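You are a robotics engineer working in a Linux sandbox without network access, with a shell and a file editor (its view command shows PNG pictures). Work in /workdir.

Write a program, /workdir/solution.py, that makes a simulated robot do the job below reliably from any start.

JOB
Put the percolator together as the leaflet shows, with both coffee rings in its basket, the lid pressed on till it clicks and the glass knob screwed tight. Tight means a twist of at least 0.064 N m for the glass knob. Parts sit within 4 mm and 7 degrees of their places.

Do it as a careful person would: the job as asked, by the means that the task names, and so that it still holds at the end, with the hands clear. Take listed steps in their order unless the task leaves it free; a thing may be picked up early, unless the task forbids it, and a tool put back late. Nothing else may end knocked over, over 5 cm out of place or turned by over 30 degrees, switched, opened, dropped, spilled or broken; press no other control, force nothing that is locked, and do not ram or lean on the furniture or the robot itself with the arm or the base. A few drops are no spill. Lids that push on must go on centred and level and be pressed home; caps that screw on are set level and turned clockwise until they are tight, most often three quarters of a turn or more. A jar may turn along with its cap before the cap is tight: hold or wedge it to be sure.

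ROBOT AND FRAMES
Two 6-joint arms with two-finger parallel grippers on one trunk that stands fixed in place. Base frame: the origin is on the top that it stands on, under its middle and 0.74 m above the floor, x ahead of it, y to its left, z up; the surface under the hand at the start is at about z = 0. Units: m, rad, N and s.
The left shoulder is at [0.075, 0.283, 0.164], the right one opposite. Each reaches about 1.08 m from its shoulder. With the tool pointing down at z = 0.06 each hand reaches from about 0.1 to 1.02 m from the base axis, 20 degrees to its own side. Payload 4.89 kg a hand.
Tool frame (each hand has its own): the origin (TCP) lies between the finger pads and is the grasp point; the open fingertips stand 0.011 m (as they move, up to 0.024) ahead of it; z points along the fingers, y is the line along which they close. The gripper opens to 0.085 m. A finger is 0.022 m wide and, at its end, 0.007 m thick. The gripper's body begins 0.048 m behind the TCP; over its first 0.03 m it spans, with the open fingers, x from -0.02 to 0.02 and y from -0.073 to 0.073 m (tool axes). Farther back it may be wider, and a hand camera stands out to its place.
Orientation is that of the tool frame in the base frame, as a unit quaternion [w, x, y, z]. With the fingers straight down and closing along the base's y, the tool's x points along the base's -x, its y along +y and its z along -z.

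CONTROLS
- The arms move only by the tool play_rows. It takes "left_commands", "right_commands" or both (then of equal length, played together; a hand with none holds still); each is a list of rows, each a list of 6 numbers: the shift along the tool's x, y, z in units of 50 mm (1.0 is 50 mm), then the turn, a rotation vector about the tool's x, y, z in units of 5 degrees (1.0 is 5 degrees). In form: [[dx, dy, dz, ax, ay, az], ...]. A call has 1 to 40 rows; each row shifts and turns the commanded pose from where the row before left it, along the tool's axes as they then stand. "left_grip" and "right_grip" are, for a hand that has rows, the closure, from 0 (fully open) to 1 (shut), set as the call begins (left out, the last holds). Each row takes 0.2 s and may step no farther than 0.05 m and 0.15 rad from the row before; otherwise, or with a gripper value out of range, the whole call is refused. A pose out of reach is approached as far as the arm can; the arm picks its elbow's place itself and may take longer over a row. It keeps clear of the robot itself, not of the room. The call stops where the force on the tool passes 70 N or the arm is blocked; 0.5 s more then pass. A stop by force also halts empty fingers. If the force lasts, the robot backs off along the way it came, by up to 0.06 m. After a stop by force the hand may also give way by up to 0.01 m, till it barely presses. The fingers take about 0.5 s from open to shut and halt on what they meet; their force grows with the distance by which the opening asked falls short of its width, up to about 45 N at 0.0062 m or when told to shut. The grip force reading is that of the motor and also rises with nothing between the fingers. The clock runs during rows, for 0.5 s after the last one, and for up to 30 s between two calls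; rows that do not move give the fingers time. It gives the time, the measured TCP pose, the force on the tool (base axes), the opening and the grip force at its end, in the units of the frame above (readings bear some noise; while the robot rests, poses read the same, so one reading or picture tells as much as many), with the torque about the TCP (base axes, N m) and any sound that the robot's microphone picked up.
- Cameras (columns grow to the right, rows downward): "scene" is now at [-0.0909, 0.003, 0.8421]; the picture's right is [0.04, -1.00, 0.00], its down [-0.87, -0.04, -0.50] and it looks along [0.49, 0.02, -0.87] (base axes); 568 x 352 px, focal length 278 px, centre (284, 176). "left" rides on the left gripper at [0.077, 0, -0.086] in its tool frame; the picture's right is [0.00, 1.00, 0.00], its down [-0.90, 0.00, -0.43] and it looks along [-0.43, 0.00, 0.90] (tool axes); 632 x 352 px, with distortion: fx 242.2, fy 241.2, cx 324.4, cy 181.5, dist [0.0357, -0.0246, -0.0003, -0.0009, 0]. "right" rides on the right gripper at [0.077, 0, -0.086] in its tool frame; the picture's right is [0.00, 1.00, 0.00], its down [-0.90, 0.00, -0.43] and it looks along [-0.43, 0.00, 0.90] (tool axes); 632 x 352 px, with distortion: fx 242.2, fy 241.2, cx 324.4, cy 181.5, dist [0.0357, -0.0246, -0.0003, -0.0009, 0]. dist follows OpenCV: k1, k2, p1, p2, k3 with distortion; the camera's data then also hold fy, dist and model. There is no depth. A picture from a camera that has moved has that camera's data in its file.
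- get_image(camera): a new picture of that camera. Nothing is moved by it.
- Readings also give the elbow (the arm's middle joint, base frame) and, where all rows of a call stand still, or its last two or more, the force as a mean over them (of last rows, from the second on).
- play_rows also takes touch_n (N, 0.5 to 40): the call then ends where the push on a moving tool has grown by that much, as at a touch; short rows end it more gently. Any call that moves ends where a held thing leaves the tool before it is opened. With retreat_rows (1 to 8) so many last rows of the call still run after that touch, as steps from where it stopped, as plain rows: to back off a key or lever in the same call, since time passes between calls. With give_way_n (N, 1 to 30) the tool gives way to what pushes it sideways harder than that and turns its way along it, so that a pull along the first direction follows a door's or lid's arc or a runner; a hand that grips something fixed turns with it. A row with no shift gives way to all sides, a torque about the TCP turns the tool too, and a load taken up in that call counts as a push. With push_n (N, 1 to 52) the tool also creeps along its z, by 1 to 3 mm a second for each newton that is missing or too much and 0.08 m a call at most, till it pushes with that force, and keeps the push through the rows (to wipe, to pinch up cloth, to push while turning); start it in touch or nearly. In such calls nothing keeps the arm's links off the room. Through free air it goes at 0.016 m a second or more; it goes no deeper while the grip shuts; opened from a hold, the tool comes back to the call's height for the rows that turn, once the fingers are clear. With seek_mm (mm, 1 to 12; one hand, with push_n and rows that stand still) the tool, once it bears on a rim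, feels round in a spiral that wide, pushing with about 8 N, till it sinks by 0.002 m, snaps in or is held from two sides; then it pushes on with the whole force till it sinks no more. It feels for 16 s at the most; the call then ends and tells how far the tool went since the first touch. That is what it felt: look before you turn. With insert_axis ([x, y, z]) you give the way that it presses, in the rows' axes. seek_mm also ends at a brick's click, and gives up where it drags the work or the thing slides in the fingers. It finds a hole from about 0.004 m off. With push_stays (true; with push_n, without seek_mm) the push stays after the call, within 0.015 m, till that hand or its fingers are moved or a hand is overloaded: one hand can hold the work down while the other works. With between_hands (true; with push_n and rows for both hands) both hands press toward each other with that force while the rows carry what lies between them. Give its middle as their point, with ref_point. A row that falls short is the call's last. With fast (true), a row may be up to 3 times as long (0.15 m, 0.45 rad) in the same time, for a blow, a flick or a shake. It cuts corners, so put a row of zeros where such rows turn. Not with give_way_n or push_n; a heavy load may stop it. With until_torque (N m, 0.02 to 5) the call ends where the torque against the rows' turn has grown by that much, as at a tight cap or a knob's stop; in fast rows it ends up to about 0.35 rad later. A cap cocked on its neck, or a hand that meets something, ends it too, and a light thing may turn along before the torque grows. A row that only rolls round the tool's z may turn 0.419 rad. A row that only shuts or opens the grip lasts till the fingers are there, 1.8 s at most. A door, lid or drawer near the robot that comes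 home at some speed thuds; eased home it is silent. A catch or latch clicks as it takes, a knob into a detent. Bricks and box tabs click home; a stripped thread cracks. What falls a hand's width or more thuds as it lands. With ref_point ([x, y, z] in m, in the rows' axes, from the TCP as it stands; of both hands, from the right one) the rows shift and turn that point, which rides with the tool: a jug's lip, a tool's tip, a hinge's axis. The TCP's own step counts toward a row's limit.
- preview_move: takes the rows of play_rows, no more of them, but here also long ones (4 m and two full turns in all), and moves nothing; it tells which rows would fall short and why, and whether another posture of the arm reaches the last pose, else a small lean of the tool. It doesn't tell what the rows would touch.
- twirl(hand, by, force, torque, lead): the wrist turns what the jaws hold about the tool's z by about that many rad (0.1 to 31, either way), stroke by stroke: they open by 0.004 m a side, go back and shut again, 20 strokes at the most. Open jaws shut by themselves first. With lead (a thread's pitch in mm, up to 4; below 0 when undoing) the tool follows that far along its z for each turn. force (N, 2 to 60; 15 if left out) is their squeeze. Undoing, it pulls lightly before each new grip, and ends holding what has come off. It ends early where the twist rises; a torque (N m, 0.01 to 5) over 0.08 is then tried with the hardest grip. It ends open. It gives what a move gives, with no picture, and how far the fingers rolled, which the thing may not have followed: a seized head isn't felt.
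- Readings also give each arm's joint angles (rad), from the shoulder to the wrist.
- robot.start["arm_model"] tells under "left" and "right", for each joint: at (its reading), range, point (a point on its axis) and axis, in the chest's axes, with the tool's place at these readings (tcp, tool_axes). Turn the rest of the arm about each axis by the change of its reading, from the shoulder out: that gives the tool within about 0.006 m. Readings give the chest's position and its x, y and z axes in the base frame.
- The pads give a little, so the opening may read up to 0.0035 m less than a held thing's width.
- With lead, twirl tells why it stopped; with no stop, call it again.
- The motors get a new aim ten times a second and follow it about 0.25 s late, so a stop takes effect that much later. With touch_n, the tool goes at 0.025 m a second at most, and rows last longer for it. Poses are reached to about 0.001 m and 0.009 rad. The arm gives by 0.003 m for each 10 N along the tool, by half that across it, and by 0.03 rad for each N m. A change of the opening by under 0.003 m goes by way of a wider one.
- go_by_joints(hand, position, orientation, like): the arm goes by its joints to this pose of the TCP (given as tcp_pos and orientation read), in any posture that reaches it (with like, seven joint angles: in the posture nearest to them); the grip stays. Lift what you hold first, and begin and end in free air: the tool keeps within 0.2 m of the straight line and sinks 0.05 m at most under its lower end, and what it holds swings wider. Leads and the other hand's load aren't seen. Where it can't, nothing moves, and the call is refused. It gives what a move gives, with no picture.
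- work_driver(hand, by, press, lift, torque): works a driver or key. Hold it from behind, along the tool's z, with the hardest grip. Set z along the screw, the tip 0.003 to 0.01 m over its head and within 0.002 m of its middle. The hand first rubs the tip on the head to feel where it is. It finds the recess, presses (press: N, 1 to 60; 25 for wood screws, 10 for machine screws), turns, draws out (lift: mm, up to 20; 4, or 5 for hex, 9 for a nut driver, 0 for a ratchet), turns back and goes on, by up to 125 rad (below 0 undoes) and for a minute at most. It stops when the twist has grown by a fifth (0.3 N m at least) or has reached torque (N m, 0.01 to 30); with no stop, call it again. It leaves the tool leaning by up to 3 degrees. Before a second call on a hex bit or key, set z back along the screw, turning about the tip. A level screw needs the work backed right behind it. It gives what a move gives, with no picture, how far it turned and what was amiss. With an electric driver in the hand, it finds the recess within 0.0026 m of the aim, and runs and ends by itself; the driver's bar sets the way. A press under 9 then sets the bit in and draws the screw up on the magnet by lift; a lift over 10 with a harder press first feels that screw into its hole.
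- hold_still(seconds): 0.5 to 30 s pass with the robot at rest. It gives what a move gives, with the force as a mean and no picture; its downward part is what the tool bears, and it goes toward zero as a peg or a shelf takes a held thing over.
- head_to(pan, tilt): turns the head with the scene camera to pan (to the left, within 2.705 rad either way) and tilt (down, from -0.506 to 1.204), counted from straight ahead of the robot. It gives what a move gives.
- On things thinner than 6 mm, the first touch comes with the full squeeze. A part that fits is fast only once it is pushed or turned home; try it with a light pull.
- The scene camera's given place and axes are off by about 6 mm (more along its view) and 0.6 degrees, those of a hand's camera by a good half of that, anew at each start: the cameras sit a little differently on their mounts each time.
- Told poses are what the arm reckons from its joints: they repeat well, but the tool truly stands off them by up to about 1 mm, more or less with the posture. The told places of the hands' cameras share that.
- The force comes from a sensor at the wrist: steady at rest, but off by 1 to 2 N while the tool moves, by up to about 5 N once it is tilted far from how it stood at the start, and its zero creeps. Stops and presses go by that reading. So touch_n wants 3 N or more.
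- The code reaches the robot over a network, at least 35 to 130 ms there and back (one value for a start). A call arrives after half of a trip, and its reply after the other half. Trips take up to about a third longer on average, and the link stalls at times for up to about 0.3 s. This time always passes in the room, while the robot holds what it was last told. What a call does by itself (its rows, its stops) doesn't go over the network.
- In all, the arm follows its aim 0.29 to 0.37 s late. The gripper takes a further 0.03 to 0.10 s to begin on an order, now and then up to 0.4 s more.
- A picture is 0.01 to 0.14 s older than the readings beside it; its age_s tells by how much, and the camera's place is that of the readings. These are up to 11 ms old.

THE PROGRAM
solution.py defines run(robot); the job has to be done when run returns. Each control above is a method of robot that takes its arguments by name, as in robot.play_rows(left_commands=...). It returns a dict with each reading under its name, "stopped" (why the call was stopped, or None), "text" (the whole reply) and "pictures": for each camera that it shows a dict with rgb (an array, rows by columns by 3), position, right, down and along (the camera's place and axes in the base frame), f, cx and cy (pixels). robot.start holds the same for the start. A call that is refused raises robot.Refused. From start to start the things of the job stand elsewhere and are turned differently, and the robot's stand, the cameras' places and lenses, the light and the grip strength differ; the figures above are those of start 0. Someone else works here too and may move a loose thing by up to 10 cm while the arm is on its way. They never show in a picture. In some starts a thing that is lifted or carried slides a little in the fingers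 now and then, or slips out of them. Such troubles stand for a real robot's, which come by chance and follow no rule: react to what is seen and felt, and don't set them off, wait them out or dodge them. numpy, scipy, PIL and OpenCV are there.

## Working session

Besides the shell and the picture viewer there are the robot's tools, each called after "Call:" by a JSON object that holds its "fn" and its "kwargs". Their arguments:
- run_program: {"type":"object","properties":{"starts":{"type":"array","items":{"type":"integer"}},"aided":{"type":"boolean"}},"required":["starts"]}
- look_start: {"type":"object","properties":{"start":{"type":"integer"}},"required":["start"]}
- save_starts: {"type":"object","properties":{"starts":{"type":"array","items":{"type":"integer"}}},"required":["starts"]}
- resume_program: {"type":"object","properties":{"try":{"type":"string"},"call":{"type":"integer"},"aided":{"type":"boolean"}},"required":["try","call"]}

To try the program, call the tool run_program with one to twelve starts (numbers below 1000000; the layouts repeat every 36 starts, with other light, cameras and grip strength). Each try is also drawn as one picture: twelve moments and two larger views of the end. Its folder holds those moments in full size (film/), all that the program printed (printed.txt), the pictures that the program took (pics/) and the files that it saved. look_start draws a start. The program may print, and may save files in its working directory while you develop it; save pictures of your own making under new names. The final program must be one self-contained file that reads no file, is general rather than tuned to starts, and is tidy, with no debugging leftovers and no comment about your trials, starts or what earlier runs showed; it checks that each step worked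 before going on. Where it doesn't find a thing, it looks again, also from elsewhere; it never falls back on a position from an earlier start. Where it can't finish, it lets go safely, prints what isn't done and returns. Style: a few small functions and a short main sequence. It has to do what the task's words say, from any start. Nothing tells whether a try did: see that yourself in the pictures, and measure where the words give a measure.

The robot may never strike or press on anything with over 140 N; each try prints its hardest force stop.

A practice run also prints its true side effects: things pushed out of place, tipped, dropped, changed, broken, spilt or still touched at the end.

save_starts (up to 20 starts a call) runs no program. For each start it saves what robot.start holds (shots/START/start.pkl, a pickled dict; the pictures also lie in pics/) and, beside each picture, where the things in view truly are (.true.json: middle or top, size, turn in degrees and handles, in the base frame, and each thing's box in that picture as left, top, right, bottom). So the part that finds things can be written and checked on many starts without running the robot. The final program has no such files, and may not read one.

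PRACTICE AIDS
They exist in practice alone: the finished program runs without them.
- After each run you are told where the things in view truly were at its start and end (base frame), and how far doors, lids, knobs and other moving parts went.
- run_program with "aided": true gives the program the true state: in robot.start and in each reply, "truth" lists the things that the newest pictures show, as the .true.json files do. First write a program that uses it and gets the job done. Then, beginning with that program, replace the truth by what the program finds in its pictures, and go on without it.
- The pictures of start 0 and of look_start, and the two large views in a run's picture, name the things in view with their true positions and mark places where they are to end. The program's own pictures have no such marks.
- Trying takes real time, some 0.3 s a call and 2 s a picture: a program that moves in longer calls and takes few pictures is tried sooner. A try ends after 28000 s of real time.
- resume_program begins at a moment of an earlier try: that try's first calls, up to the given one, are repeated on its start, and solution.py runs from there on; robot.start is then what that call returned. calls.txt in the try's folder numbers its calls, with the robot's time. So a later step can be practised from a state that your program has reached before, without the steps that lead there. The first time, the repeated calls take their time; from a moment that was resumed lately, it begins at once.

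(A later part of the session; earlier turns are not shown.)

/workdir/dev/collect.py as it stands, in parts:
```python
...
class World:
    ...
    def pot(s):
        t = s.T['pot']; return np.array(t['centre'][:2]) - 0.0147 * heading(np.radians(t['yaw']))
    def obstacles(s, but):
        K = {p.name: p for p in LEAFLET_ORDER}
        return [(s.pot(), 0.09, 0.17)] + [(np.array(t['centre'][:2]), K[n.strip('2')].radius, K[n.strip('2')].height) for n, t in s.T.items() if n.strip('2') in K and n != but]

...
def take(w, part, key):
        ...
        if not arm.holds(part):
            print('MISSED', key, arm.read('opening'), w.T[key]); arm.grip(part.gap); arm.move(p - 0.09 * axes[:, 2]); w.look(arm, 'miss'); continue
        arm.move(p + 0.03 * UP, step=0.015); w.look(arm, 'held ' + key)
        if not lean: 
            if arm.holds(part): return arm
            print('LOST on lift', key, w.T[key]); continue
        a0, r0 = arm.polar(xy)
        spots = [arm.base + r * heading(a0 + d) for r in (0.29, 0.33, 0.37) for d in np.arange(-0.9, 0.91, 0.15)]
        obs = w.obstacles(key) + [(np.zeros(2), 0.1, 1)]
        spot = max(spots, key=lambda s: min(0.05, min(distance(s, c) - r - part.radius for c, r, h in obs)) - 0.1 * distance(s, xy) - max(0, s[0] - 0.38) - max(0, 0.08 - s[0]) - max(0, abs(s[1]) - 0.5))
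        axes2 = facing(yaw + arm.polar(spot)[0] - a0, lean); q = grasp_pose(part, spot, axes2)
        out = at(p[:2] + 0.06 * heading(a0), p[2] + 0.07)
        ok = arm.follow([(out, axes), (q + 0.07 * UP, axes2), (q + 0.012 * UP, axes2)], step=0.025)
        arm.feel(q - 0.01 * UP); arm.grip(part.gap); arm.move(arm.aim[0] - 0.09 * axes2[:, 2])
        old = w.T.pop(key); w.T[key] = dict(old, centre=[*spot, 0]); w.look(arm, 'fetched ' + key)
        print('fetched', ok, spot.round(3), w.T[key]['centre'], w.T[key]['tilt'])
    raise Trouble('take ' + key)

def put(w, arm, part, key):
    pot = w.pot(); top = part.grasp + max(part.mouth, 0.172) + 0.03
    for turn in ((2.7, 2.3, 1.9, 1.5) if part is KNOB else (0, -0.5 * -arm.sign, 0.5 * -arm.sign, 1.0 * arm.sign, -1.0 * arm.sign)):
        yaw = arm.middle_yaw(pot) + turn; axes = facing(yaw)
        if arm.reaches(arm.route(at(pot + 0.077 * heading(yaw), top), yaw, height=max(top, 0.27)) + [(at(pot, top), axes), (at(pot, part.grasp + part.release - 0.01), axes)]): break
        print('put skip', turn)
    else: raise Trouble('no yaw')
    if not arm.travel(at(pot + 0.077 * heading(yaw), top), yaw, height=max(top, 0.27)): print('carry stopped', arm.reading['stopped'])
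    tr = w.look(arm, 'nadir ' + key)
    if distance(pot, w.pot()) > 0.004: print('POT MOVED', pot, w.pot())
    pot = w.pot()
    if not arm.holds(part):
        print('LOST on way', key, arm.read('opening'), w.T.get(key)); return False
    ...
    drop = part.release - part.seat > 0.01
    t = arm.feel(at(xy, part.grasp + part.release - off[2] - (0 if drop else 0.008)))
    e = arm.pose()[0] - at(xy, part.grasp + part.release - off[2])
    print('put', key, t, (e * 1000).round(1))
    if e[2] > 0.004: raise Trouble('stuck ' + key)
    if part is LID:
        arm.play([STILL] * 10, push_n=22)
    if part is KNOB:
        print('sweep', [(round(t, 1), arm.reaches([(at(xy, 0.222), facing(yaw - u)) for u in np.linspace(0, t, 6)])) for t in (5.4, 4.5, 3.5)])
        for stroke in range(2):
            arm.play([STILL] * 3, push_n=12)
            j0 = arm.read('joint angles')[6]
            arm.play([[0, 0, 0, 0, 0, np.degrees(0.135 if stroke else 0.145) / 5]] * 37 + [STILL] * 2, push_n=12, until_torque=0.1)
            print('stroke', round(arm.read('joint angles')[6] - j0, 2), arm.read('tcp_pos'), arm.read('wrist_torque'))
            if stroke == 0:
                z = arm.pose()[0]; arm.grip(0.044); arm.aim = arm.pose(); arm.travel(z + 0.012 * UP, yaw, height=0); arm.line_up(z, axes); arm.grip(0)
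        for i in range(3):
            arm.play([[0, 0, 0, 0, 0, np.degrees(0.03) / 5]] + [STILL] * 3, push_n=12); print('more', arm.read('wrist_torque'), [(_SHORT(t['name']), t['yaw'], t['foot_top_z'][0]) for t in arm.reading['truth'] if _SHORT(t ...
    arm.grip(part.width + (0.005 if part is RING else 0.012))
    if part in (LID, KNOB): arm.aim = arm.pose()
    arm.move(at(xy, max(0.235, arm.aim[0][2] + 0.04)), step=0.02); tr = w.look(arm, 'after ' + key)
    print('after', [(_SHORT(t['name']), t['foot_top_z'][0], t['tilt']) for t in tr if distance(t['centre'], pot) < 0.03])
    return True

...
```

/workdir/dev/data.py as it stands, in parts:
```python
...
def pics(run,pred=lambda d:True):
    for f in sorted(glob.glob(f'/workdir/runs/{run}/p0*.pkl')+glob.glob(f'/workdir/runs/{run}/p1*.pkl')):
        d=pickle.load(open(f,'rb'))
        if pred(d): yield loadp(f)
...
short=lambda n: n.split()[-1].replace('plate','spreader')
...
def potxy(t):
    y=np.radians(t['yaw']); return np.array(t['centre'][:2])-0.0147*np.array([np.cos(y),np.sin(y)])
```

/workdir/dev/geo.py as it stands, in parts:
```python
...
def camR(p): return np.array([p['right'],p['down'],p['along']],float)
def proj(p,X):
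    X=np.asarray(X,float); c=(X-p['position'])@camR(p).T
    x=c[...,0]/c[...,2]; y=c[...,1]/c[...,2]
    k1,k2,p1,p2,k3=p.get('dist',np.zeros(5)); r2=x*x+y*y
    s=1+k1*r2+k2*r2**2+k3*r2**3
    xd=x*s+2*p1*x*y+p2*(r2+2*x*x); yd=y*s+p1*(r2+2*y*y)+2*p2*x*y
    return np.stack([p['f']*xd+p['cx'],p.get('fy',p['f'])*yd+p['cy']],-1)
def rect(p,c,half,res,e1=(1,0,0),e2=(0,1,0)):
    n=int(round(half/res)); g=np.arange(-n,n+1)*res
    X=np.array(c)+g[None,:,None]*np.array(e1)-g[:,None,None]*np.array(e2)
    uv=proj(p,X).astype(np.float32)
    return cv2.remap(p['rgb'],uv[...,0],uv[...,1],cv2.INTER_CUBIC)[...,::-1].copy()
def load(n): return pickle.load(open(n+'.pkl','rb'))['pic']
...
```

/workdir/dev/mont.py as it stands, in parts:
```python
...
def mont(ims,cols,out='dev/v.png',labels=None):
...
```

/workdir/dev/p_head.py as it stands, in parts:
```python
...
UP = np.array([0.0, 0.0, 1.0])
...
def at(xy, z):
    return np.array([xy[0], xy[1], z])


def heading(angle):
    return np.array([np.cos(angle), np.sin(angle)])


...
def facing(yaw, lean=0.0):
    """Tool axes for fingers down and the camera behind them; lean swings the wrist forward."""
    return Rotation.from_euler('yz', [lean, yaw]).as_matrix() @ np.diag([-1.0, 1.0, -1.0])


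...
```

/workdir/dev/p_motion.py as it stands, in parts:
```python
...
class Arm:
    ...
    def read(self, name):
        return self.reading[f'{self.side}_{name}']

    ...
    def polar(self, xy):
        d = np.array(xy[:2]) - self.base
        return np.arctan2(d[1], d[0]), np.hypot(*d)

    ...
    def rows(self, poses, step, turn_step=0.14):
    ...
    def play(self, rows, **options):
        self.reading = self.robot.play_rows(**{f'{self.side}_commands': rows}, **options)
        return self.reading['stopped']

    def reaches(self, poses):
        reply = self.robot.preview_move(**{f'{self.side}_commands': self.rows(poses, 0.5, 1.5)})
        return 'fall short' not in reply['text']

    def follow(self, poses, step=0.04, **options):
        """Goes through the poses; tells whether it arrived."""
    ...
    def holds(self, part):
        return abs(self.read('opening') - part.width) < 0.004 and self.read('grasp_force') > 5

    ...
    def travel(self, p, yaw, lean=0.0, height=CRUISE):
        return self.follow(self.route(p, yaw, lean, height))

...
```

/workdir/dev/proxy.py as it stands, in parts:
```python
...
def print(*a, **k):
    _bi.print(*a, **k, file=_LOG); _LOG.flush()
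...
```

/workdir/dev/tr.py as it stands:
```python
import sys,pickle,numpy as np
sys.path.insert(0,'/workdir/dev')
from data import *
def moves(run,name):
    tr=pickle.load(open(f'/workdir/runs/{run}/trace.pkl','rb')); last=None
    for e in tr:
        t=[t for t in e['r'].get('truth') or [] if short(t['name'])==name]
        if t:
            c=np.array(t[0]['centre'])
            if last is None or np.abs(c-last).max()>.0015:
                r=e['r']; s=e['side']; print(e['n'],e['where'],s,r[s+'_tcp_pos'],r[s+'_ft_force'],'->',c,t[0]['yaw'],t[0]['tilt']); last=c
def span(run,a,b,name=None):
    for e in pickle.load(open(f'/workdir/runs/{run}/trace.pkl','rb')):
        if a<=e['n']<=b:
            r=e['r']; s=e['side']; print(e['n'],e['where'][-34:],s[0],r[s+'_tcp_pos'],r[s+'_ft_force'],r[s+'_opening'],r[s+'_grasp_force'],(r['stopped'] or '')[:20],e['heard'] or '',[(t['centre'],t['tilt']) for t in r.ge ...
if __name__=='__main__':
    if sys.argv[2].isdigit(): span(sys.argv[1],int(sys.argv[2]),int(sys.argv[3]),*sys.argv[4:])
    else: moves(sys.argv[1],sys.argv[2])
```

```bash
cd /workdir; python - <<'E'
import sys; sys.path.insert(0,'dev')
from data import *; from mont import mont; from geo import *
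for s in (1,23,21,2):
    ds=list(pics(f'016_start{s}',lambda d:d['tag']=='survey'))
    seen={}
    for i,d in enumerate(ds):
        for t in d['truth']:
            seen.setdefault((short(t['name']),round(t['centre'][0],2),round(t['centre'][1],2)),[]).append(i)
    print(s,{k:''.join(map(str,v)) for k,v in seen.items() if abs(k[2])<.6})
ds=list(pics('016_start23',lambda d:d['tag']=='survey'))
def top(p,res=0.0025):
    xs=np.arange(0.7,-0.15,-res); ys=np.arange(0.65,-0.65,-res)
    X=np.stack([*np.meshgrid(xs,ys,indexing='ij'),np.zeros((len(xs),len(ys)))],-1)
    c=(X-p['position'])@camR(p).T
    uv=proj(p,X).astype(np.float32); uv[(c[...,2]<0.01)|(np.hypot(c[...,0],c[...,1])>1.6*c[...,2])]=-1
    return cv2.remap(p['rgb'],uv[...,0],uv[...,1],cv2.INTER_LINEAR)[...,::-1]
mont([top(d['pic']) for d in ds[5:]],3)
E
```

```text
1 {('pot', 0.31, 0.1): '0123456789', ('stem', 0.35, 0.26): '0123456789', ('spring', 0.25, 0.42): '01234569', ('basket', 0.48, 0.26): '0123456789', ('ring', 0.43, 0.44): '0123456789', ('spreader', 0.18, -0.29): '0123456789', ('lid', 0.37, -0.28): '0123456789', ('knob', 0.25, -0.16): '0123456789', ('leaflet', 0.6, -0.04): '123456789', ('ring', 0.16, 0.35): '2356789'}
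23 {('pot', 0.16, 0.09): '0123456789', ('stem', -0.0, 0.23): '01234579', ('spring', 0.25, 0.25): '01356789', ('basket', 0.44, 0.38): '0123456789', ('ring', 0.23, 0.33): '0123456789', ('ring', 0.23, 0.44): '0123456789', ('spreader', 0.3, -0.18): '0123456789', ('lid', 0.35, 0.01): '0123456789', ('knob', 0.12, -0.29): '012456789', ('leaflet', 0.59, 0.01): '12346789', ('stem', -0.01, 0.23): '6', ('stem', -0.0, 0.22): '8'}
21 {('pot', 0.14, -0.12): '0123456789', ('stem', 0.21, 0.23): '0123456789', ('spring', 0.28, -0.13): '0123456789', ('basket', 0.33, 0.37): '0123456789', ('ring', 0.22, 0.36): '0123456789', ('ring', 0.36, 0.07): '0123456789', ('spreader', 0.23, -0.31): '0123456789', ('lid', 0.56, -0.34): '0123456789', ('knob', 0.51, -0.15): '01234578', ('leaflet', 0.65, -0.0): '134689'}
2 {('pot', 0.32, 0.06): '0123456789', ('stem', 0.33, 0.21): '0123456789', ('spring', 0.41, 0.36): '0123456789', ('basket', 0.37, 0.5): '0123456789', ('ring', 0.34, 0.33): '0123456789', ('ring', 0.25, 0.31): '0123456789', ('spreader', 0.12, 0.17): '0123456789', ('lid', 0.15, -0.2): '0123456789', ('knob', 0.17, 0.01): '0123456789', ('leaflet', 0.6, 0.19): '0123456789'}
```

View /workdir/dev/v.png

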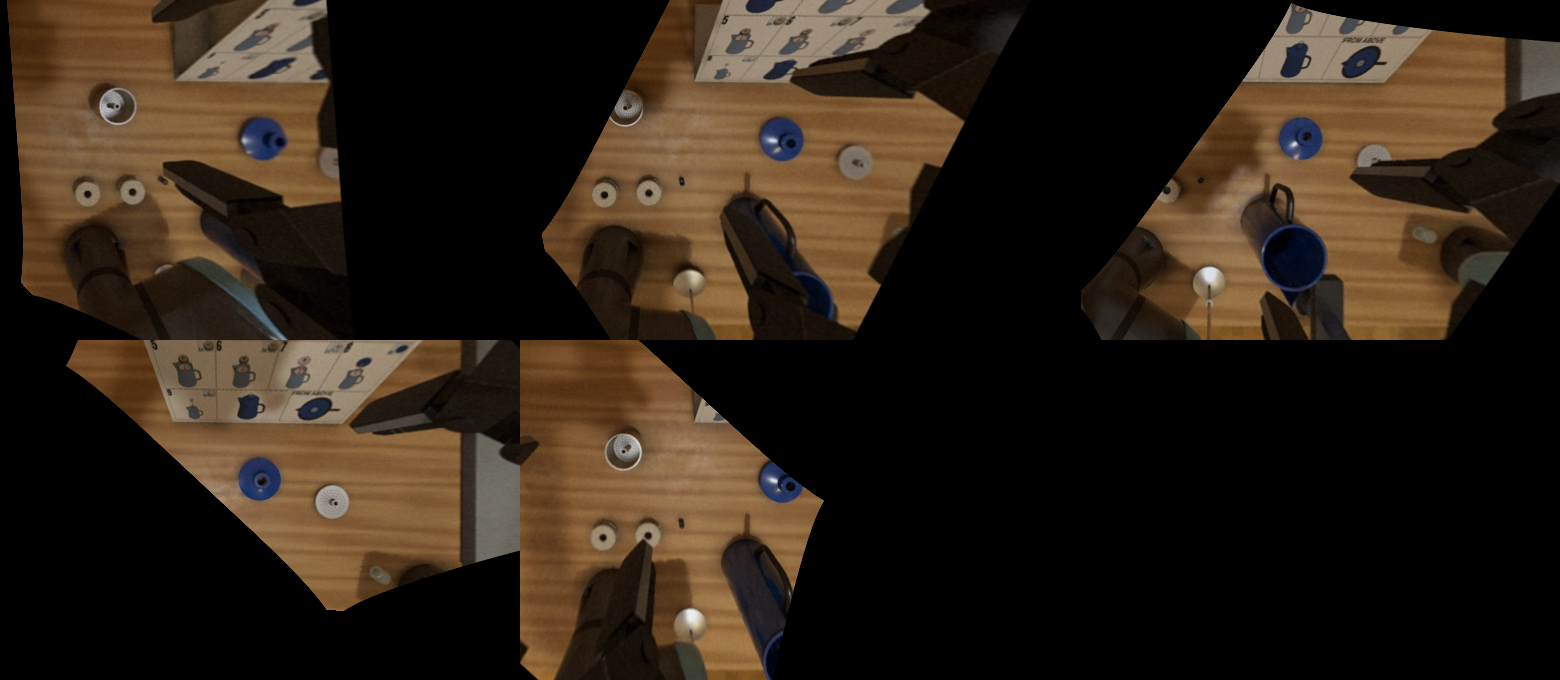

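```bash
cd /workdir; python - <<'E'
c=open('dev/collect.py').read()
c=c.replace("""        out = at(p[:2] + 0.06 * heading(a0), p[2] + 0.07)
        ok = arm.follow([(out, axes), (q + 0.07 * UP, axes2), (q + 0.012 * UP, axes2)], step=0.025)
""","""        ok = arm.travel(q + 0.02 * UP, yaw + arm.polar(spot)[0] - a0, lean, height=part.grasp + 0.19)
        if not arm.holds(part): print('LOST in fetch', key)
""")
c=c.replace("obs = w.obstacles(key) + [(np.zeros(2), 0.1, 1)]","obs = w.obstacles(key) + [(np.zeros(2), 0.1, 1), (w.pot(), 0.11, 1)]")
c=c.replace("yaw, height=max(top, 0.27))","yaw, height=part.grasp + 0.275)")
c=c.replace("""        print('sweep', [(round(t, 1), arm.reaches([(at(xy, 0.222), facing(yaw - u)) for u in np.linspace(0, t, 6)])) for t in (5.4, 4.5, 3.5)])
""","")
c=c.replace("""        for i in range(3):
            arm.play([[0, 0, 0, 0, 0, np.degrees(0.03)""","""        for i in range(1):
            arm.play([[0, 0, 0, 0, 0, np.degrees(0.03)""")
open('dev/collect.py','w').write(c)
E
cat dev/p_head.py dev/p_motion.py dev/collect.py dev/proxy.py > solution.py; python -m py_compile solution.py
```

```text
(no output)
```

Call:
{"fn": "run_program", "kwargs": {"starts": [3,4,5,6,7,8,9,10,11,12], "aided": true}}

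```text
start 3: the program ran to its end; ended at 503 s after 343 calls; force stops 0; side effects: none; picture: runs/017_start3/film.png
truly, at the start (base frame, m): percolator pot middle [0.226, -0.046, 0.08], turned 179.0 degrees; pump stem middle [0.121, 0.159, 0.084], turned 125.0 degrees; basket spring middle [0.394, 0.185, 0.01], turned -38.0 degrees; coffee basket middle [0.341, 0.291, 0.027], turned -91.0 degrees; coffee filter ring middle [0.457, -0.013, 0.011], turned 179.0 degrees; coffee filter ring middle [0.2, 0.361, 0.011], turned -138.0 degrees; spreader plate middle [0.295, -0.231, 0.011], turned -55.0 degrees; percolator lid middle [0.443, -0.237, 0.019], turned 158.0 degrees; glass knob middle [0.194, -0.226, 0.016], turned 117.0 degrees; percolator leaflet middle [0.648, 0.04, 0.133], turned -86.0 degrees
truly, at the end (base frame, m): percolator pot middle [0.226, -0.046, 0.08], turned 178.0 degrees; pump stem middle [0.241, -0.047, 0.088], turned 73.0 degrees; coffee basket middle [0.241, -0.046, 0.115], turned -145.0 degrees; coffee filter ring middle [0.24, -0.047, 0.103], turned -124.0 degrees; coffee filter ring middle [0.24, -0.045, 0.125], turned 161.0 degrees; spreader plate middle [0.241, -0.046, 0.147], turned -10.0 degrees; percolator lid middle [0.241, -0.046, 0.171], turned -153.0 degrees; glass knob middle [0.241, -0.046, 0.199], turned 124.0 degrees; percolator leaflet middle [0.648, 0.04, 0.133], turned -86.0 degrees

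start 4: the program ran to its end; ended at 490 s after 344 calls; force stops 0; side effects: none; picture: runs/017_start4/film.png
truly, at the start (base frame, m): percolator pot middle [0.294, -0.053, 0.08], turned -158.0 degrees; pump stem middle [0.307, 0.196, 0.084], turned -51.0 degrees; basket spring middle [0.388, 0.07, 0.01], turned -89.0 degrees; coffee basket middle [0.431, 0.157, 0.027], turned 90.0 degrees; coffee filter ring middle [0.304, 0.327, 0.011], turned -117.0 degrees; coffee filter ring middle [0.112, 0.171, 0.011], turned -6.0 degrees; spreader plate middle [0.249, -0.266, 0.011], turned 33.0 degrees; percolator lid middle [0.412, -0.302, 0.019], turned 49.0 degrees; glass knob middle [0.083, -0.188, 0.016], turned -175.0 degrees; percolator leaflet middle [0.67, -0.088, 0.133], turned -91.0 degrees
truly, at the end (base frame, m): percolator pot middle [0.296, -0.053, 0.08], turned -160.0 degrees; pump stem middle [0.309, -0.048, 0.088], turned -102.0 degrees; coffee basket middle [0.309, -0.049, 0.115], turned 43.0 degrees; coffee filter ring middle [0.31, -0.048, 0.103], turned -157.0 degrees; coffee filter ring middle [0.31, -0.048, 0.125], turned -45.0 degrees; spreader plate middle [0.309, -0.049, 0.147], turned 79.0 degrees; percolator lid middle [0.31, -0.048, 0.171], turned 87.0 degrees; glass knob middle [0.31, -0.048, 0.199], turned -174.0 degrees; percolator leaflet middle [0.67, -0.088, 0.133], turned -91.0 degrees

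start 5: the program ran to its end; ended at 308 s after 211 calls; force stops 0; side effects: perk ring2 is still touched; picture: runs/017_start5/film.png
truly, at the start (base frame, m): percolator pot middle [0.176, -0.119, 0.08], turned -159.0 degrees; pump stem middle [0.434, 0.001, 0.084], turned -149.0 degrees; basket spring middle [0.429, 0.313, 0.01], turned -138.0 degrees; coffee basket middle [0.295, 0.152, 0.027], turned -118.0 degrees; coffee filter ring middle [0.38, -0.162, 0.011], turned -77.0 degrees; coffee filter ring middle [0.093, 0.262, 0.011], turned 124.0 degrees; spreader plate middle [0.227, -0.293, 0.011], turned 2.0 degrees; percolator lid middle [0.367, -0.456, 0.019], turned -129.0 degrees; glass knob middle [0.417, -0.288, 0.016], turned 117.0 degrees; percolator leaflet middle [0.619, -0.035, 0.133], turned -94.0 degrees
truly, at the end (base frame, m): percolator pot middle [0.078, -0.137, 0.08], turned -159.0 degrees; coffee basket middle [0.092, -0.132, 0.115], turned -161.0 degrees; coffee filter ring middle [0.093, -0.131, 0.103], turned -16.0 degrees; coffee filter ring middle [0.119, 0.137, 0.041], turned 124.0 degrees; spreader plate middle [0.227, -0.293, 0.011], turned 2.0 degrees; percolator lid middle [0.367, -0.456, 0.019], turned -129.0 degrees; glass knob middle [0.417, -0.288, 0.016], turned 117.0 degrees; percolator leaflet middle [0.619, -0.035, 0.133], turned -94.0 degrees

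start 6: the program ran to its end; ended at 480 s after 317 calls; force stops 0; side effects: none; picture: runs/017_start6/film.png
truly, at the start (base frame, m): percolator pot middle [0.253, -0.017, 0.08], turned -165.0 degrees; pump stem middle [0.191, 0.235, 0.084], turned 117.0 degrees; basket spring middle [0.407, 0.032, 0.01], turned 63.0 degrees; coffee basket middle [0.348, 0.288, 0.027], turned 100.0 degrees; coffee filter ring middle [0.489, 0.112, 0.011], turned -157.0 degrees; coffee filter ring middle [0.227, 0.474, 0.011], turned -22.0 degrees; spreader plate middle [0.314, -0.265, 0.011], turned -172.0 degrees; percolator lid middle [0.45, -0.059, 0.019], turned 22.0 degrees; glass knob middle [0.463, -0.251, 0.016], turned 45.0 degrees; percolator leaflet middle [0.648, 0.012, 0.133], turned -89.0 degrees
truly, at the end (base frame, m): percolator pot middle [0.253, -0.017, 0.08], turned -165.0 degrees; pump stem middle [0.268, -0.013, 0.088], turned 69.0 degrees; coffee basket middle [0.268, -0.013, 0.115], turned 43.0 degrees; coffee filter ring middle [0.267, -0.013, 0.103], turned 155.0 degrees; coffee filter ring middle [0.266, -0.013, 0.125], turned -84.0 degrees; spreader plate middle [0.267, -0.013, 0.147], turned -134.0 degrees; percolator lid middle [0.268, -0.014, 0.171], turned 30.0 degrees; glass knob middle [0.268, -0.014, 0.199], turned 72.0 degrees; percolator leaflet middle [0.648, 0.012, 0.133], turned -89.0 degrees

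start 7: the program ran to its end; ended at 278 s after 185 calls; force stops 0; side effects: none; picture: runs/017_start7/film.png
truly, at the start (base frame, m): percolator pot middle [0.326, 0.044, 0.08], turned 3.0 degrees; pump stem middle [0.071, 0.185, 0.084], turned -58.0 degrees; coffee basket middle [0.33, 0.382, 0.027], turned -122.0 degrees; coffee filter ring middle [0.402, -0.142, 0.011], turned -27.0 degrees; coffee filter ring middle [0.291, 0.236, 0.011], turned 175.0 degrees; spreader plate middle [0.185, -0.265, 0.011], turned 160.0 degrees; percolator lid middle [0.353, -0.311, 0.019], turned 108.0 degrees; glass knob middle [0.259, -0.446, 0.016], turned -67.0 degrees; percolator leaflet middle [0.605, 0.049, 0.133], turned -90.0 degrees
truly, at the end (base frame, m): percolator pot middle [0.326, 0.045, 0.08], turned 3.0 degrees; coffee basket middle [0.312, 0.044, 0.115], turned -159.0 degrees; coffee filter ring middle [0.31, 0.044, 0.103], turned 17.0 degrees; coffee filter ring middle [0.318, 0.17, 0.011], turned 173.0 degrees; spreader plate middle [0.185, -0.265, 0.011], turned 160.0 degrees; percolator lid middle [0.353, -0.311, 0.019], turned 108.0 degrees; glass knob middle [0.259, -0.446, 0.016], turned -67.0 degrees; percolator leaflet middle [0.605, 0.049, 0.133], turned -90.0 degrees

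start 8: the program ran to its end; ended at 455 s after 317 calls; force stops 0; side effects: none; picture: runs/017_start8/film.png
truly, at the start (base frame, m): percolator pot middle [0.294, -0.042, 0.08], turned 132.0 degrees; pump stem middle [0.296, 0.151, 0.084], turned 92.0 degrees; basket spring middle [0.356, 0.223, 0.01], turned 155.0 degrees; coffee basket middle [0.218, 0.389, 0.027], turned -135.0 degrees; coffee filter ring middle [0.43, 0.16, 0.011], turned -34.0 degrees; coffee filter ring middle [0.129, 0.156, 0.011], turned 159.0 degrees; spreader plate middle [0.262, -0.239, 0.011], turned -118.0 degrees; percolator lid middle [0.417, -0.39, 0.019], turned -41.0 degrees; glass knob middle [0.372, -0.215, 0.016], turned -120.0 degrees; percolator leaflet middle [0.652, -0.046, 0.133], turned -88.0 degrees
truly, at the end (base frame, m): percolator pot middle [0.295, -0.043, 0.08], turned 131.0 degrees; pump stem middle [0.305, -0.054, 0.088], turned 48.0 degrees; coffee basket middle [0.306, -0.054, 0.115], turned 174.0 degrees; coffee filter ring middle [0.306, -0.053, 0.103], turned -81.0 degrees; coffee filter ring middle [0.306, -0.053, 0.125], turned 110.0 degrees; spreader plate middle [0.306, -0.053, 0.147], turned -81.0 degrees; percolator lid middle [0.305, -0.054, 0.171], turned 2.0 degrees; glass knob middle [0.305, -0.054, 0.199], turned -90.0 degrees; percolator leaflet middle [0.652, -0.046, 0.133], turned -88.0 degrees

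start 9: the program ran to its end; ended at 516 s after 363 calls; force stops 0; side effects: none; picture: runs/017_start9/film.png
truly, at the start (base frame, m): percolator pot middle [0.214, 0.092, 0.08], turned 28.0 degrees; pump stem middle [0.013, 0.147, 0.084], turned 17.0 degrees; basket spring middle [0.268, 0.436, 0.01], turned -151.0 degrees; coffee basket middle [0.405, 0.351, 0.027], turned -47.0 degrees; coffee filter ring middle [0.246, 0.341, 0.011], turned -109.0 degrees; coffee filter ring middle [0.245, 0.525, 0.011], turned -32.0 degrees; spreader plate middle [0.154, -0.112, 0.011], turned 99.0 degrees; percolator lid middle [0.261, -0.3, 0.019], turned -48.0 degrees; glass knob middle [0.355, -0.079, 0.016], turned -178.0 degrees; iron bar middle [0.25, 0.815, 0.012], turned -2.0 degrees; percolator leaflet middle [0.605, 0.127, 0.133], turned -92.0 degrees; napkin holder middle [0.235, 0.995, 0.026], turned -90.0 degrees; holder leaflet middle [0.549, 0.97, 0.133], turned -90.0 degrees
truly, at the end (base frame, m): percolator pot middle [0.214, 0.091, 0.08], turned 28.0 degrees; pump stem middle [0.202, 0.083, 0.088], turned -31.0 degrees; coffee basket middle [0.201, 0.084, 0.115], turned -94.0 degrees; coffee filter ring middle [0.201, 0.085, 0.103], turned -156.0 degrees; coffee filter ring middle [0.201, 0.084, 0.125], turned -102.0 degrees; spreader plate middle [0.201, 0.084, 0.147], turned 154.0 degrees; percolator lid middle [0.201, 0.084, 0.171], turned 12.0 degrees; glass knob middle [0.201, 0.084, 0.199], turned -138.0 degrees; percolator leaflet middle [0.605, 0.127, 0.133], turned -92.0 degrees

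start 10: the program ran to its end; ended at 468 s after 323 calls; force stops 0; side effects: none; picture: runs/017_start10/film.png
truly, at the start (base frame, m): percolator pot middle [0.301, -0.044, 0.08], turned 6.0 degrees; pump stem middle [0.354, 0.102, 0.084], turned 56.0 degrees; coffee basket middle [0.476, 0.237, 0.027], turned 30.0 degrees; coffee filter ring middle [0.277, 0.24, 0.011], turned -50.0 degrees; coffee filter ring middle [0.115, 0.048, 0.011], turned -117.0 degrees; spreader plate middle [0.232, -0.273, 0.011], turned 40.0 degrees; percolator lid middle [0.394, -0.357, 0.019], turned -153.0 degrees; glass knob middle [0.337, -0.18, 0.016], turned 109.0 degrees; percolator leaflet middle [0.619, -0.06, 0.133], turned -94.0 degrees
truly, at the end (base frame, m): percolator pot middle [0.301, -0.044, 0.08], turned 6.0 degrees; pump stem middle [0.287, -0.045, 0.088], turned 0.0 degrees; coffee basket middle [0.286, -0.046, 0.115], turned -24.0 degrees; coffee filter ring middle [0.287, -0.046, 0.103], turned -98.0 degrees; coffee filter ring middle [0.287, -0.045, 0.125], turned -158.0 degrees; spreader plate middle [0.287, -0.046, 0.147], turned 72.0 degrees; percolator lid middle [0.287, -0.046, 0.171], turned -109.0 degrees; glass knob middle [0.287, -0.046, 0.199], turned 52.0 degrees; percolator leaflet middle [0.619, -0.06, 0.133], turned -94.0 degrees

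start 11: the program ran to its end; ended at 471 s after 341 calls; force stops 0; side effects: none; picture: runs/017_start11/film.png
truly, at the start (base frame, m): percolator pot middle [0.376, -0.069, 0.08], turned -166.0 degrees; pump stem middle [0.183, 0.114, 0.084], turned 7.0 degrees; basket spring middle [0.482, 0.109, 0.01], turned 13.0 degrees; coffee basket middle [0.386, 0.153, 0.027], turned -32.0 degrees; coffee filter ring middle [0.071, 0.166, 0.011], turned 121.0 degrees; coffee filter ring middle [0.328, 0.347, 0.011], turned 114.0 degrees; spreader plate middle [0.127, -0.056, 0.011], turned 132.0 degrees; percolator lid middle [0.122, -0.226, 0.019], turned -111.0 degrees; glass knob middle [0.388, -0.265, 0.016], turned -70.0 degrees; percolator leaflet middle [0.637, -0.106, 0.133], turned -92.0 degrees
truly, at the end (base frame, m): percolator pot middle [0.376, -0.068, 0.08], turned -166.0 degrees; pump stem middle [0.391, -0.065, 0.088], turned -37.0 degrees; coffee basket middle [0.39, -0.064, 0.115], turned -78.0 degrees; coffee filter ring middle [0.391, -0.065, 0.103], turned 75.0 degrees; coffee filter ring middle [0.391, -0.064, 0.125], turned 63.0 degrees; spreader plate middle [0.39, -0.065, 0.147], turned 164.0 degrees; percolator lid middle [0.39, -0.065, 0.171], turned -76.0 degrees; glass knob middle [0.39, -0.065, 0.199], turned -67.0 degrees; percolator leaflet middle [0.637, -0.106, 0.133], turned -92.0 degrees

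start 12: the program ran to its end; ended at 534 s after 366 calls; force stops 0; side effects: none; picture: runs/017_start12/film.png
truly, at the start (base frame, m): percolator pot middle [0.318, -0.056, 0.08], turned 136.0 degrees; pump stem middle [0.323, 0.147, 0.084], turned 82.0 degrees; coffee basket middle [0.474, 0.312, 0.027], turned -110.0 degrees; coffee filter ring middle [0.248, 0.272, 0.011], turned 76.0 degrees; coffee filter ring middle [0.14, 0.283, 0.011], turned -150.0 degrees; spreader plate middle [0.213, -0.268, 0.011], turned 11.0 degrees; percolator lid middle [0.46, -0.422, 0.019], turned -59.0 degrees; glass knob middle [0.13, -0.157, 0.016], turned -148.0 degrees; percolator leaflet middle [0.597, -0.033, 0.133], turned -105.0 degrees
truly, at the end (base frame, m): percolator pot middle [0.319, -0.056, 0.08], turned 135.0 degrees; pump stem middle [0.33, -0.066, 0.088], turned 36.0 degrees; coffee basket middle [0.33, -0.067, 0.115], turned -162.0 degrees; coffee filter ring middle [0.33, -0.066, 0.103], turned 24.0 degrees; coffee filter ring middle [0.33, -0.067, 0.125], turned 163.0 degrees; spreader plate middle [0.329, -0.067, 0.147], turned 35.0 degrees; percolator lid middle [0.33, -0.067, 0.171], turned -30.0 degrees; glass knob middle [0.33, -0.067, 0.199], turned -133.0 degrees; percolator leaflet middle [0.597, -0.033, 0.133], turned -105.0 degrees
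```

```bash
cd /workdir; for s in 3 4 5 6 7 8 9 10 11 12; do echo "== $s"; grep -v -E "picture|^take|feel>move|^put |^after|^more|snap|torque grew|^fetched True|DONE" runs/017_start$s/log.txt | awk '/^in hand/{s=$0; gsub(/[\[\]]/," ",s); n=split(s,a," "); if (a[4]^2<2.6 && a[5]^2<2.6 && a[6]^2<2.6 && a[7]==0) next} /^stroke/{printf "%s ",$2; next} {print}' | cut -c1-260; done
```

```text
== 3
5.37 4.01 
== 4
in hand stem [ 0.6 -0.   7.8] 1
in hand basket [-0.   0.8  8.1] 1
in hand knob [1.  0.  0.6] 1
5.36 3.93 
== 5
calib skip left -1.57 0.25 0.077
calib skip left 0 0.33 0.077
calib skip left 0 0.22 0.077
in hand spring [ 0.4 -0.2 -1. ] 1
TROUBLE no yaw
== 6
in hand spring [ 0.2  0.3 -1.8] 0
in hand spreader [-0.1 -0.6  2.2] 0
5.36 3.87 
== 7
MOVED near ring2 [0.291 0.236] {'name': 'coffee filter ring', 'centre': [0.318, 0.17, 0.011], 'size': [0.06, 0.057, 0.022], 'yaw': 173.0, 'tilt': 0, 'foot_top_z': [0.0, 0.022]}
TROUBLE no room
== 8
in hand spring [ 0.7 -0.5 -1.1] 1
in hand ring2 [ 0.5 -0.1 -0.1] 1
5.37 3.96 
== 9
5.37 4.0 
== 10
5.37 3.98 
== 11
  #243 t=324.9 take[lid]>travel [0.1385, -0.1781, 0.2373] w=0.0  stopped in row 7 (right hand): the held thing left the tool; the commanded pose is now the meas
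LOST in fetch lid
fetched False [ 0.148 -0.144] [0.146, -0.208, 0.019] 0
in hand knob [0.9 0.3 4.2] 0
5.36 4.01 
== 12
in hand ring [ 0.4 -0.  -6.9] 0
touched early
in hand knob [-1.1 -0.4  3.7] 1
5.36 4.03 
```

```bash
cd /workdir; python dev/tr.py 017_start5 pot; n=$(python dev/tr.py 017_start5 pot | sed -n 2p | cut -d' ' -f1); python dev/tr.py 017_start5 $((n-4)) $((n+1)) pot | cut -c1-170; echo; grep -n -B3 "MOVED" runs/017_start7/log.txt | cut -c1-100;  python dev/tr.py 017_start7 176 185 ring | cut -c1-200; echo; python dev/tr.py 017_start11 239 244 lid | cut -c1-170; echo; grep -B8 -A3 "6.9\]" runs/017_start12/log.txt | cut -c1-120
```

```text
1 park>travel right [0.4751, -0.3575, 0.3599] [0.2, 0.4, 0.3] -> [ 0.176 -0.119  0.08 ] -159.0 0
20 calib right [0.245, -0.0604, 0.2212] [-0.3, 0.6, 0.3] -> [ 0.111 -0.131  0.08 ] -159.0 0
23 calib right [0.1895, -0.1136, 0.2509] [0.4, 0.1, -0.1] -> [ 0.078 -0.137  0.08 ] -159.0 0
17 calib r [0.2444, -0.0609, 0.3307] [0.2, 0.2, 0.1] 0.0853 0.2   [([0.176, -0.119, 0.08], 0)]
20 calib r [0.245, -0.0604, 0.2212] [-0.3, 0.6, 0.3] 0.0853 0.1   [([0.111, -0.131, 0.08], 0)]

70-  #179 picture take[ring]>look top ring2
71-  #181 picture take[ring]>look far ring2
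72-  #183 picture take[ring]>look near ring2
73:MOVED near ring2 [0.291 0.236] {'name': 'coffee filter ring', 'centre': [0.318, 0.17, 0.011], 'si
176 take[ring]>grip l [0.4735, 0.3585, 0.3596] [0.1, -0.1, -0.4] 0.0759 0.1   [([0.31, 0.044, 0.103], 0), ([0.291, 0.236, 0.011], 0)]
178 take[ring]>travel l [0.3671, 0.236, 0.2096] [-0.1, 0.5, 0.4] 0.0759 0.1   [([0.31, 0.044, 0.103], 0), ([0.291, 0.236, 0.011], 0)]
180 take[ring] l [0.2901, 0.2364, 0.1204] [0.4, 0.0, 0.4] 0.0759 0.1   [([0.31, 0.044, 0.103], 0), ([0.291, 0.236, 0.011], 0)]
182 take[ring]>move l [0.2897, 0.2362, 0.0703] [0.3, 0.0, -0.1] 0.0759 0.1   [([0.31, 0.044, 0.103], 0), ([0.318, 0.17, 0.011], 1)]
184 take[ring]>grip l [0.2897, 0.2362, 0.0703] [0.0, 0.2, -0.1] 0.0759 0.0   [([0.31, 0.044, 0.103], 0), ([0.318, 0.17, 0.011], 0)]

239 take[lid]>feel>move r [0.1233, -0.2209, 0.0506] [0.6, 0.0, 0.6] 0.0601 0.0   [([0.122, -0.226, 0.019], 0)]
240 take[lid]>grip r [0.1243, -0.2208, 0.0509] [0.1, -0.7, 0.7] 0.0385 31.1   [([0.122, -0.226, 0.019], 0)]
241 take[lid]>move r [0.1233, -0.2211, 0.0809] [0.5, -0.1, -0.4] 0.0385 31.3   [([0.122, -0.226, 0.049], 0)]
243 take[lid]>travel r [0.1385, -0.1781, 0.2373] [0.9, 0.4, 0.4] 0.0 23.8 stopped in row 7 (ri  [([0.146, -0.208, 0.019], 0)]
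244 take[lid]>feel>move r [0.1501, -0.1428, 0.0438] [1.0, 1.3, 0.6] 0.0 23.3   [([0.146, -0.208, 0.019], 0)]

  #168 picture take[ring]>look fetched ring
fetched True [0.288 0.241] [0.287, 0.241, 0.011] 0
take ring [0.287 0.241] left yaw 0.01 lean 0.0 room 0.085
  #172 picture take[ring]>look top ring
  #174 picture take[ring]>look far ring
  #176 picture take[ring]>look near ring
  #184 picture take[ring]>look held ring
  #187 picture put[ring]>look nadir ring
in hand ring [ 0.4 -0.  -6.9] 0
  #192 picture put[ring]>look mouth ring
put ring False [-0.3  0.4  0.2]
  #196 picture put[ring]>look after ring
```

```bash
cd /workdir; python dev/tr.py 017_start12 181 196 ring | cut -c1-190; python - <<'E'
import sys; sys.path.insert(0,'dev')
from data import *
from scipy.spatial.transform import Rotation as Ro
# in-hand drift per carried part
for run in ['017_start4','017_start11','017_start12','017_start6']:
    tr=pickle.load(open(f'runs/{run}/trace.pkl','rb')); prev=None
    for e in tr:
        r=e['r']; s=e['side']
        if r[s+'_grasp_force']<10 or r[s+'_opening']<.003 or '[' not in e['where']: prev=None; continue
        nm=e['where'].split('[')[1].split(']')[0]; p=np.array(r[s+'_tcp_pos'])
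        c=[t for t in r['truth'] if short(t['name'])==nm]
        if not c: continue
        t=min(c,key=lambda t:np.linalg.norm(np.array(t['centre'])-p)); R=Ro.from_quat(np.roll(r[s+'_orientation'],-1)).as_matrix(); o=R.T@(np.array(t['centre'])-p)*1000
        if prev is not None and np.abs(o-prev).max()>2.2: print(run,e['n'],e['where'],p,(o-prev).round(1),t['tilt'],r[s+'_opening'],r[s+'_grasp_force'])
        prev=o
E
```

```text
181 take[ring]>feel>move l [0.2876, 0.2408, 0.0309] [-0.2, 0.2, 0.4] 0.0763 0.1   [([0.287, 0.241, 0.011], 0), ([0.14, 0.283, 0.011], 0)]
182 take[ring]>grip l [0.2876, 0.2408, 0.0311] [-0.2, 0.2, 0.7] 0.0572 37.6   [([0.287, 0.241, 0.011], 0), ([0.14, 0.283, 0.011], 0)]
183 take[ring]>move l [0.2866, 0.2408, 0.0606] [-0.2, 0.1, -0.4] 0.0572 37.3   [([0.286, 0.241, 0.041], 0), ([0.14, 0.283, 0.011], 0)]
186 put[ring]>travel l [0.3793, -0.1223, 0.2331] [-0.3, -0.1, 0.4] 0.0572 37.4   [([0.379, -0.122, 0.22], 0), ([0.14, 0.283, 0.011], 0)]
188 put[ring]>line_up>move l [0.3282, -0.0659, 0.2133] [-0.4, -0.4, -0.2] 0.0572 37.5   [([0.328, -0.066, 0.2], 0), ([0.14, 0.283, 0.011], 0)]
189 put[ring]>line_up>move l [0.3281, -0.0658, 0.2102] [-0.4, -0.3, 0.7] 0.0572 36.8   [([0.328, -0.066, 0.197], 0), ([0.14, 0.283, 0.011], 0)]
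190 put[ring]>line_up>move l [0.3291, -0.0671, 0.2071] [-0.4, 0.5, 0.5] 0.0572 36.7   [([0.329, -0.067, 0.193], 0), ([0.14, 0.283, 0.011], 0)]
191 put[ring]>line_up>move l [0.3293, -0.0659, 0.2042] [-0.5, 0.0, 0.5] 0.0572 37.2   [([0.329, -0.066, 0.19], 0), ([0.14, 0.283, 0.011], 0)]
193 put[ring]>feel>move l [0.3286, -0.0661, 0.1583] [-0.5, 0.2, 0.4] 0.0572 36.6   [([0.328, -0.066, 0.145], 0), ([0.14, 0.283, 0.011], 0)]
194 put[ring]>grip l [0.3289, -0.0663, 0.1599] [-0.3, 0.4, 3.5] 0.0644 0.1   [([0.328, -0.066, 0.103], 0), ([0.14, 0.283, 0.011], 0)]
195 put[ring]>move l [0.3287, -0.0663, 0.2348] [-0.1, 0.1, -0.2] 0.0641 0.0   [([0.329, -0.066, 0.103], 0), ([0.14, 0.283, 0.011], 0)]
017_start4 77 put[stem]>travel [ 0.3604 -0.1044  0.3618] [1.  0.2 7.7] 1 0.0069 37.9
017_start4 133 put[basket]>travel [ 0.3604 -0.1045  0.2611] [-0.7 -0.3  5.9] 1 0.0125 39.4
017_start11 318 put[knob]>travel [ 0.3141 -0.0738  0.2592] [0.6 0.1 3.8] 0 0.0308 31.6
017_start12 186 put[ring]>travel [ 0.3793 -0.1223  0.2331] [-0.3 -0.3 -6.5] 0 0.0572 37.4
017_start12 322 put[lid] [ 0.3294 -0.0668  0.1977] [ 0.6 -0.3 -5.3] 0 0.0392 37.2
017_start12 340 take[knob]>move [ 0.1294 -0.1574  0.0687] [ 0.5 -0.6  3. ] 3 0.032 38.0
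017_start6 237 put[spreader]>travel [0.3195 0.0404 0.2362] [ 0.4 -0.3  2.5] 0 0.0163 24.3
017_start6 273 put[lid] [ 0.2683 -0.0122  0.1967] [ 1.1 -1.  -7.4] 0 0.04 25.1
```

```bash
cd /workdir
grep -c snap runs/017*/log.txt | tr '\n' ' '; cat >> dev/data.py <<'E'
RUNS=[f'016_start{s}' for s in (1,23,21,2)]+[f'017_start{s}' for s in range(3,13)]
def target(d,name):
    """truth entry of the part that the picture is about"""
    s=d['side']; p=np.array(d['state'][s+'_tcp_pos']); c=[t for t in d['truth'] if short(t['name'])==name]
    if not c: return None
    ref=d['pic']['position'] if d['tag'].startswith('top') else p
    return min(c,key=lambda t:np.linalg.norm((np.array(t['centre'])-ref)*[1,1,0.0 if d['tag'].startswith('top') else .3]))
E
python - <<'E'
import sys; sys.path.insert(0,'dev')
from data import *; from mont import mont; from geo import *
names=['stem','spring','basket','ring','spreader','lid','knob']; rows={n:[] for n in names}
for run in RUNS:
    seen=set()
    for d in pics(run,lambda d:d['tag'].startswith('top')):
        n=d['tag'].split()[1].strip('2'); t=target(d,n)
        if n in seen or t is None: continue
        seen.add(n); half={'spring':.03,'knob':.03}.get(n,.06)
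        rows[n].append(rect(d['pic'],[*t['centre'][:2],0.01],half,half/55))
mont([im for n in names for im in (rows[n]+[rows[n][0]*0]*12)[:12]],12)
E
```

```text
runs/017_start10/log.txt:1 runs/017_start11/log.txt:1 runs/017_start12/log.txt:1 runs/017_start3/log.txt:1 runs/017_start4/log.txt:1 runs/017_start5/log.txt:0 runs/017_start6/log.txt:1 runs/017_start7/log.txt:0 runs/017_start8/log.txt:1 runs/017_start9/log.txt:1 
```

View /workdir/dev/v.png

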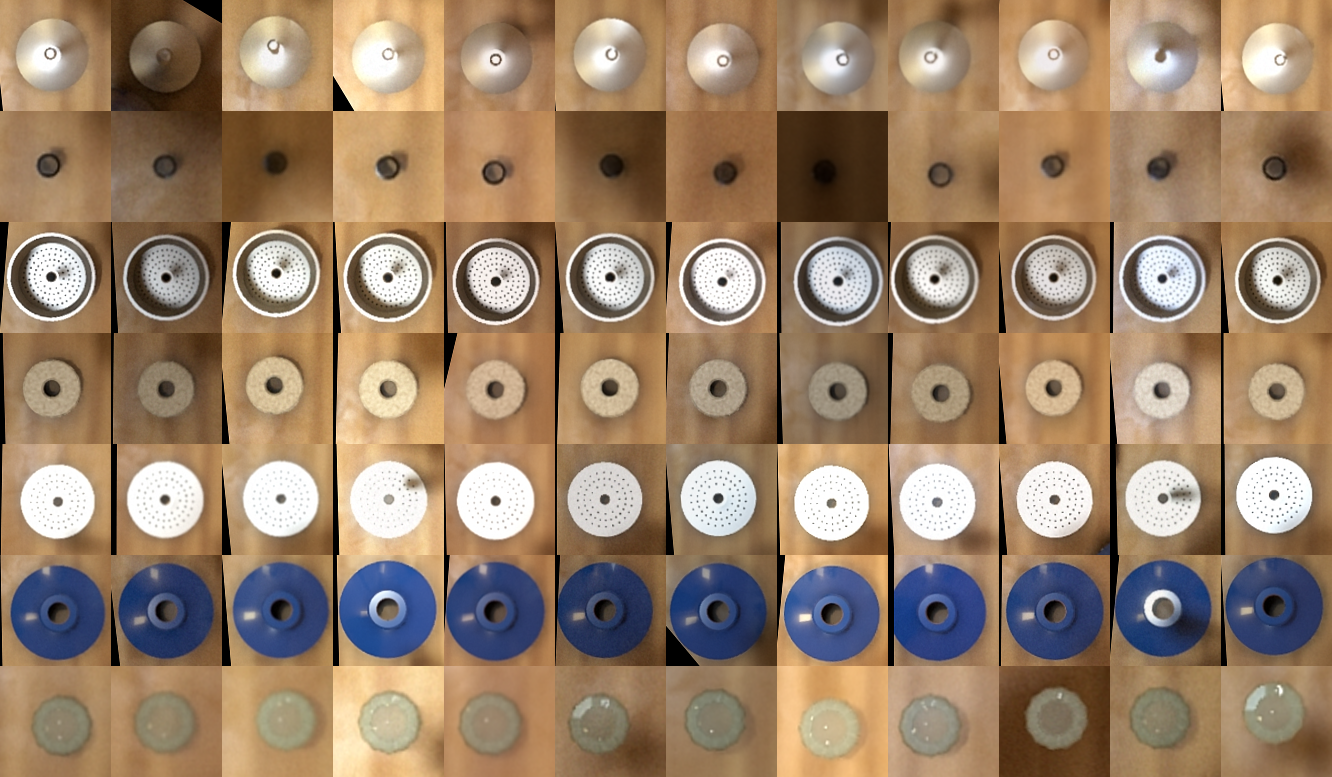

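```bash
cd /workdir; python - <<'E'
import sys; sys.path.insert(0,'dev')
from data import *; from mont import mont; from geo import *
ims=[]
for run in ['017_start4','017_start11']:
    for d in list(pics(run,lambda d:d['tag']=='calib'))[:6]:
        t=[t for t in d['truth'] if short(t['name'])=='pot'][0]
        ims.append(rect(d['pic'],[*potxy(t),0.16],.075,.075/110))
for d in pics('017_start4',lambda d:d['tag'].startswith('nadir') and 'ring2' not in d['tag'] and 'stem' not in d['tag']):
    t=[t for t in d['truth'] if short(t['name'])=='pot'][0]
    ims.append(rect(d['pic'],[*potxy(t),0.16],.075,.075/110))
for d in pics('017_start4',lambda d:d['tag'].startswith('mouth') and 'ring2' not in d['tag'] and 'spring' not in d['tag']):
    t=[t for t in d['truth'] if short(t['name'])=='pot'][0]
    ims.append(rect(d['pic'],[*potxy(t),0.16],.075,.075/110))
mont(ims,6)
E
```

```text
(no output)
```

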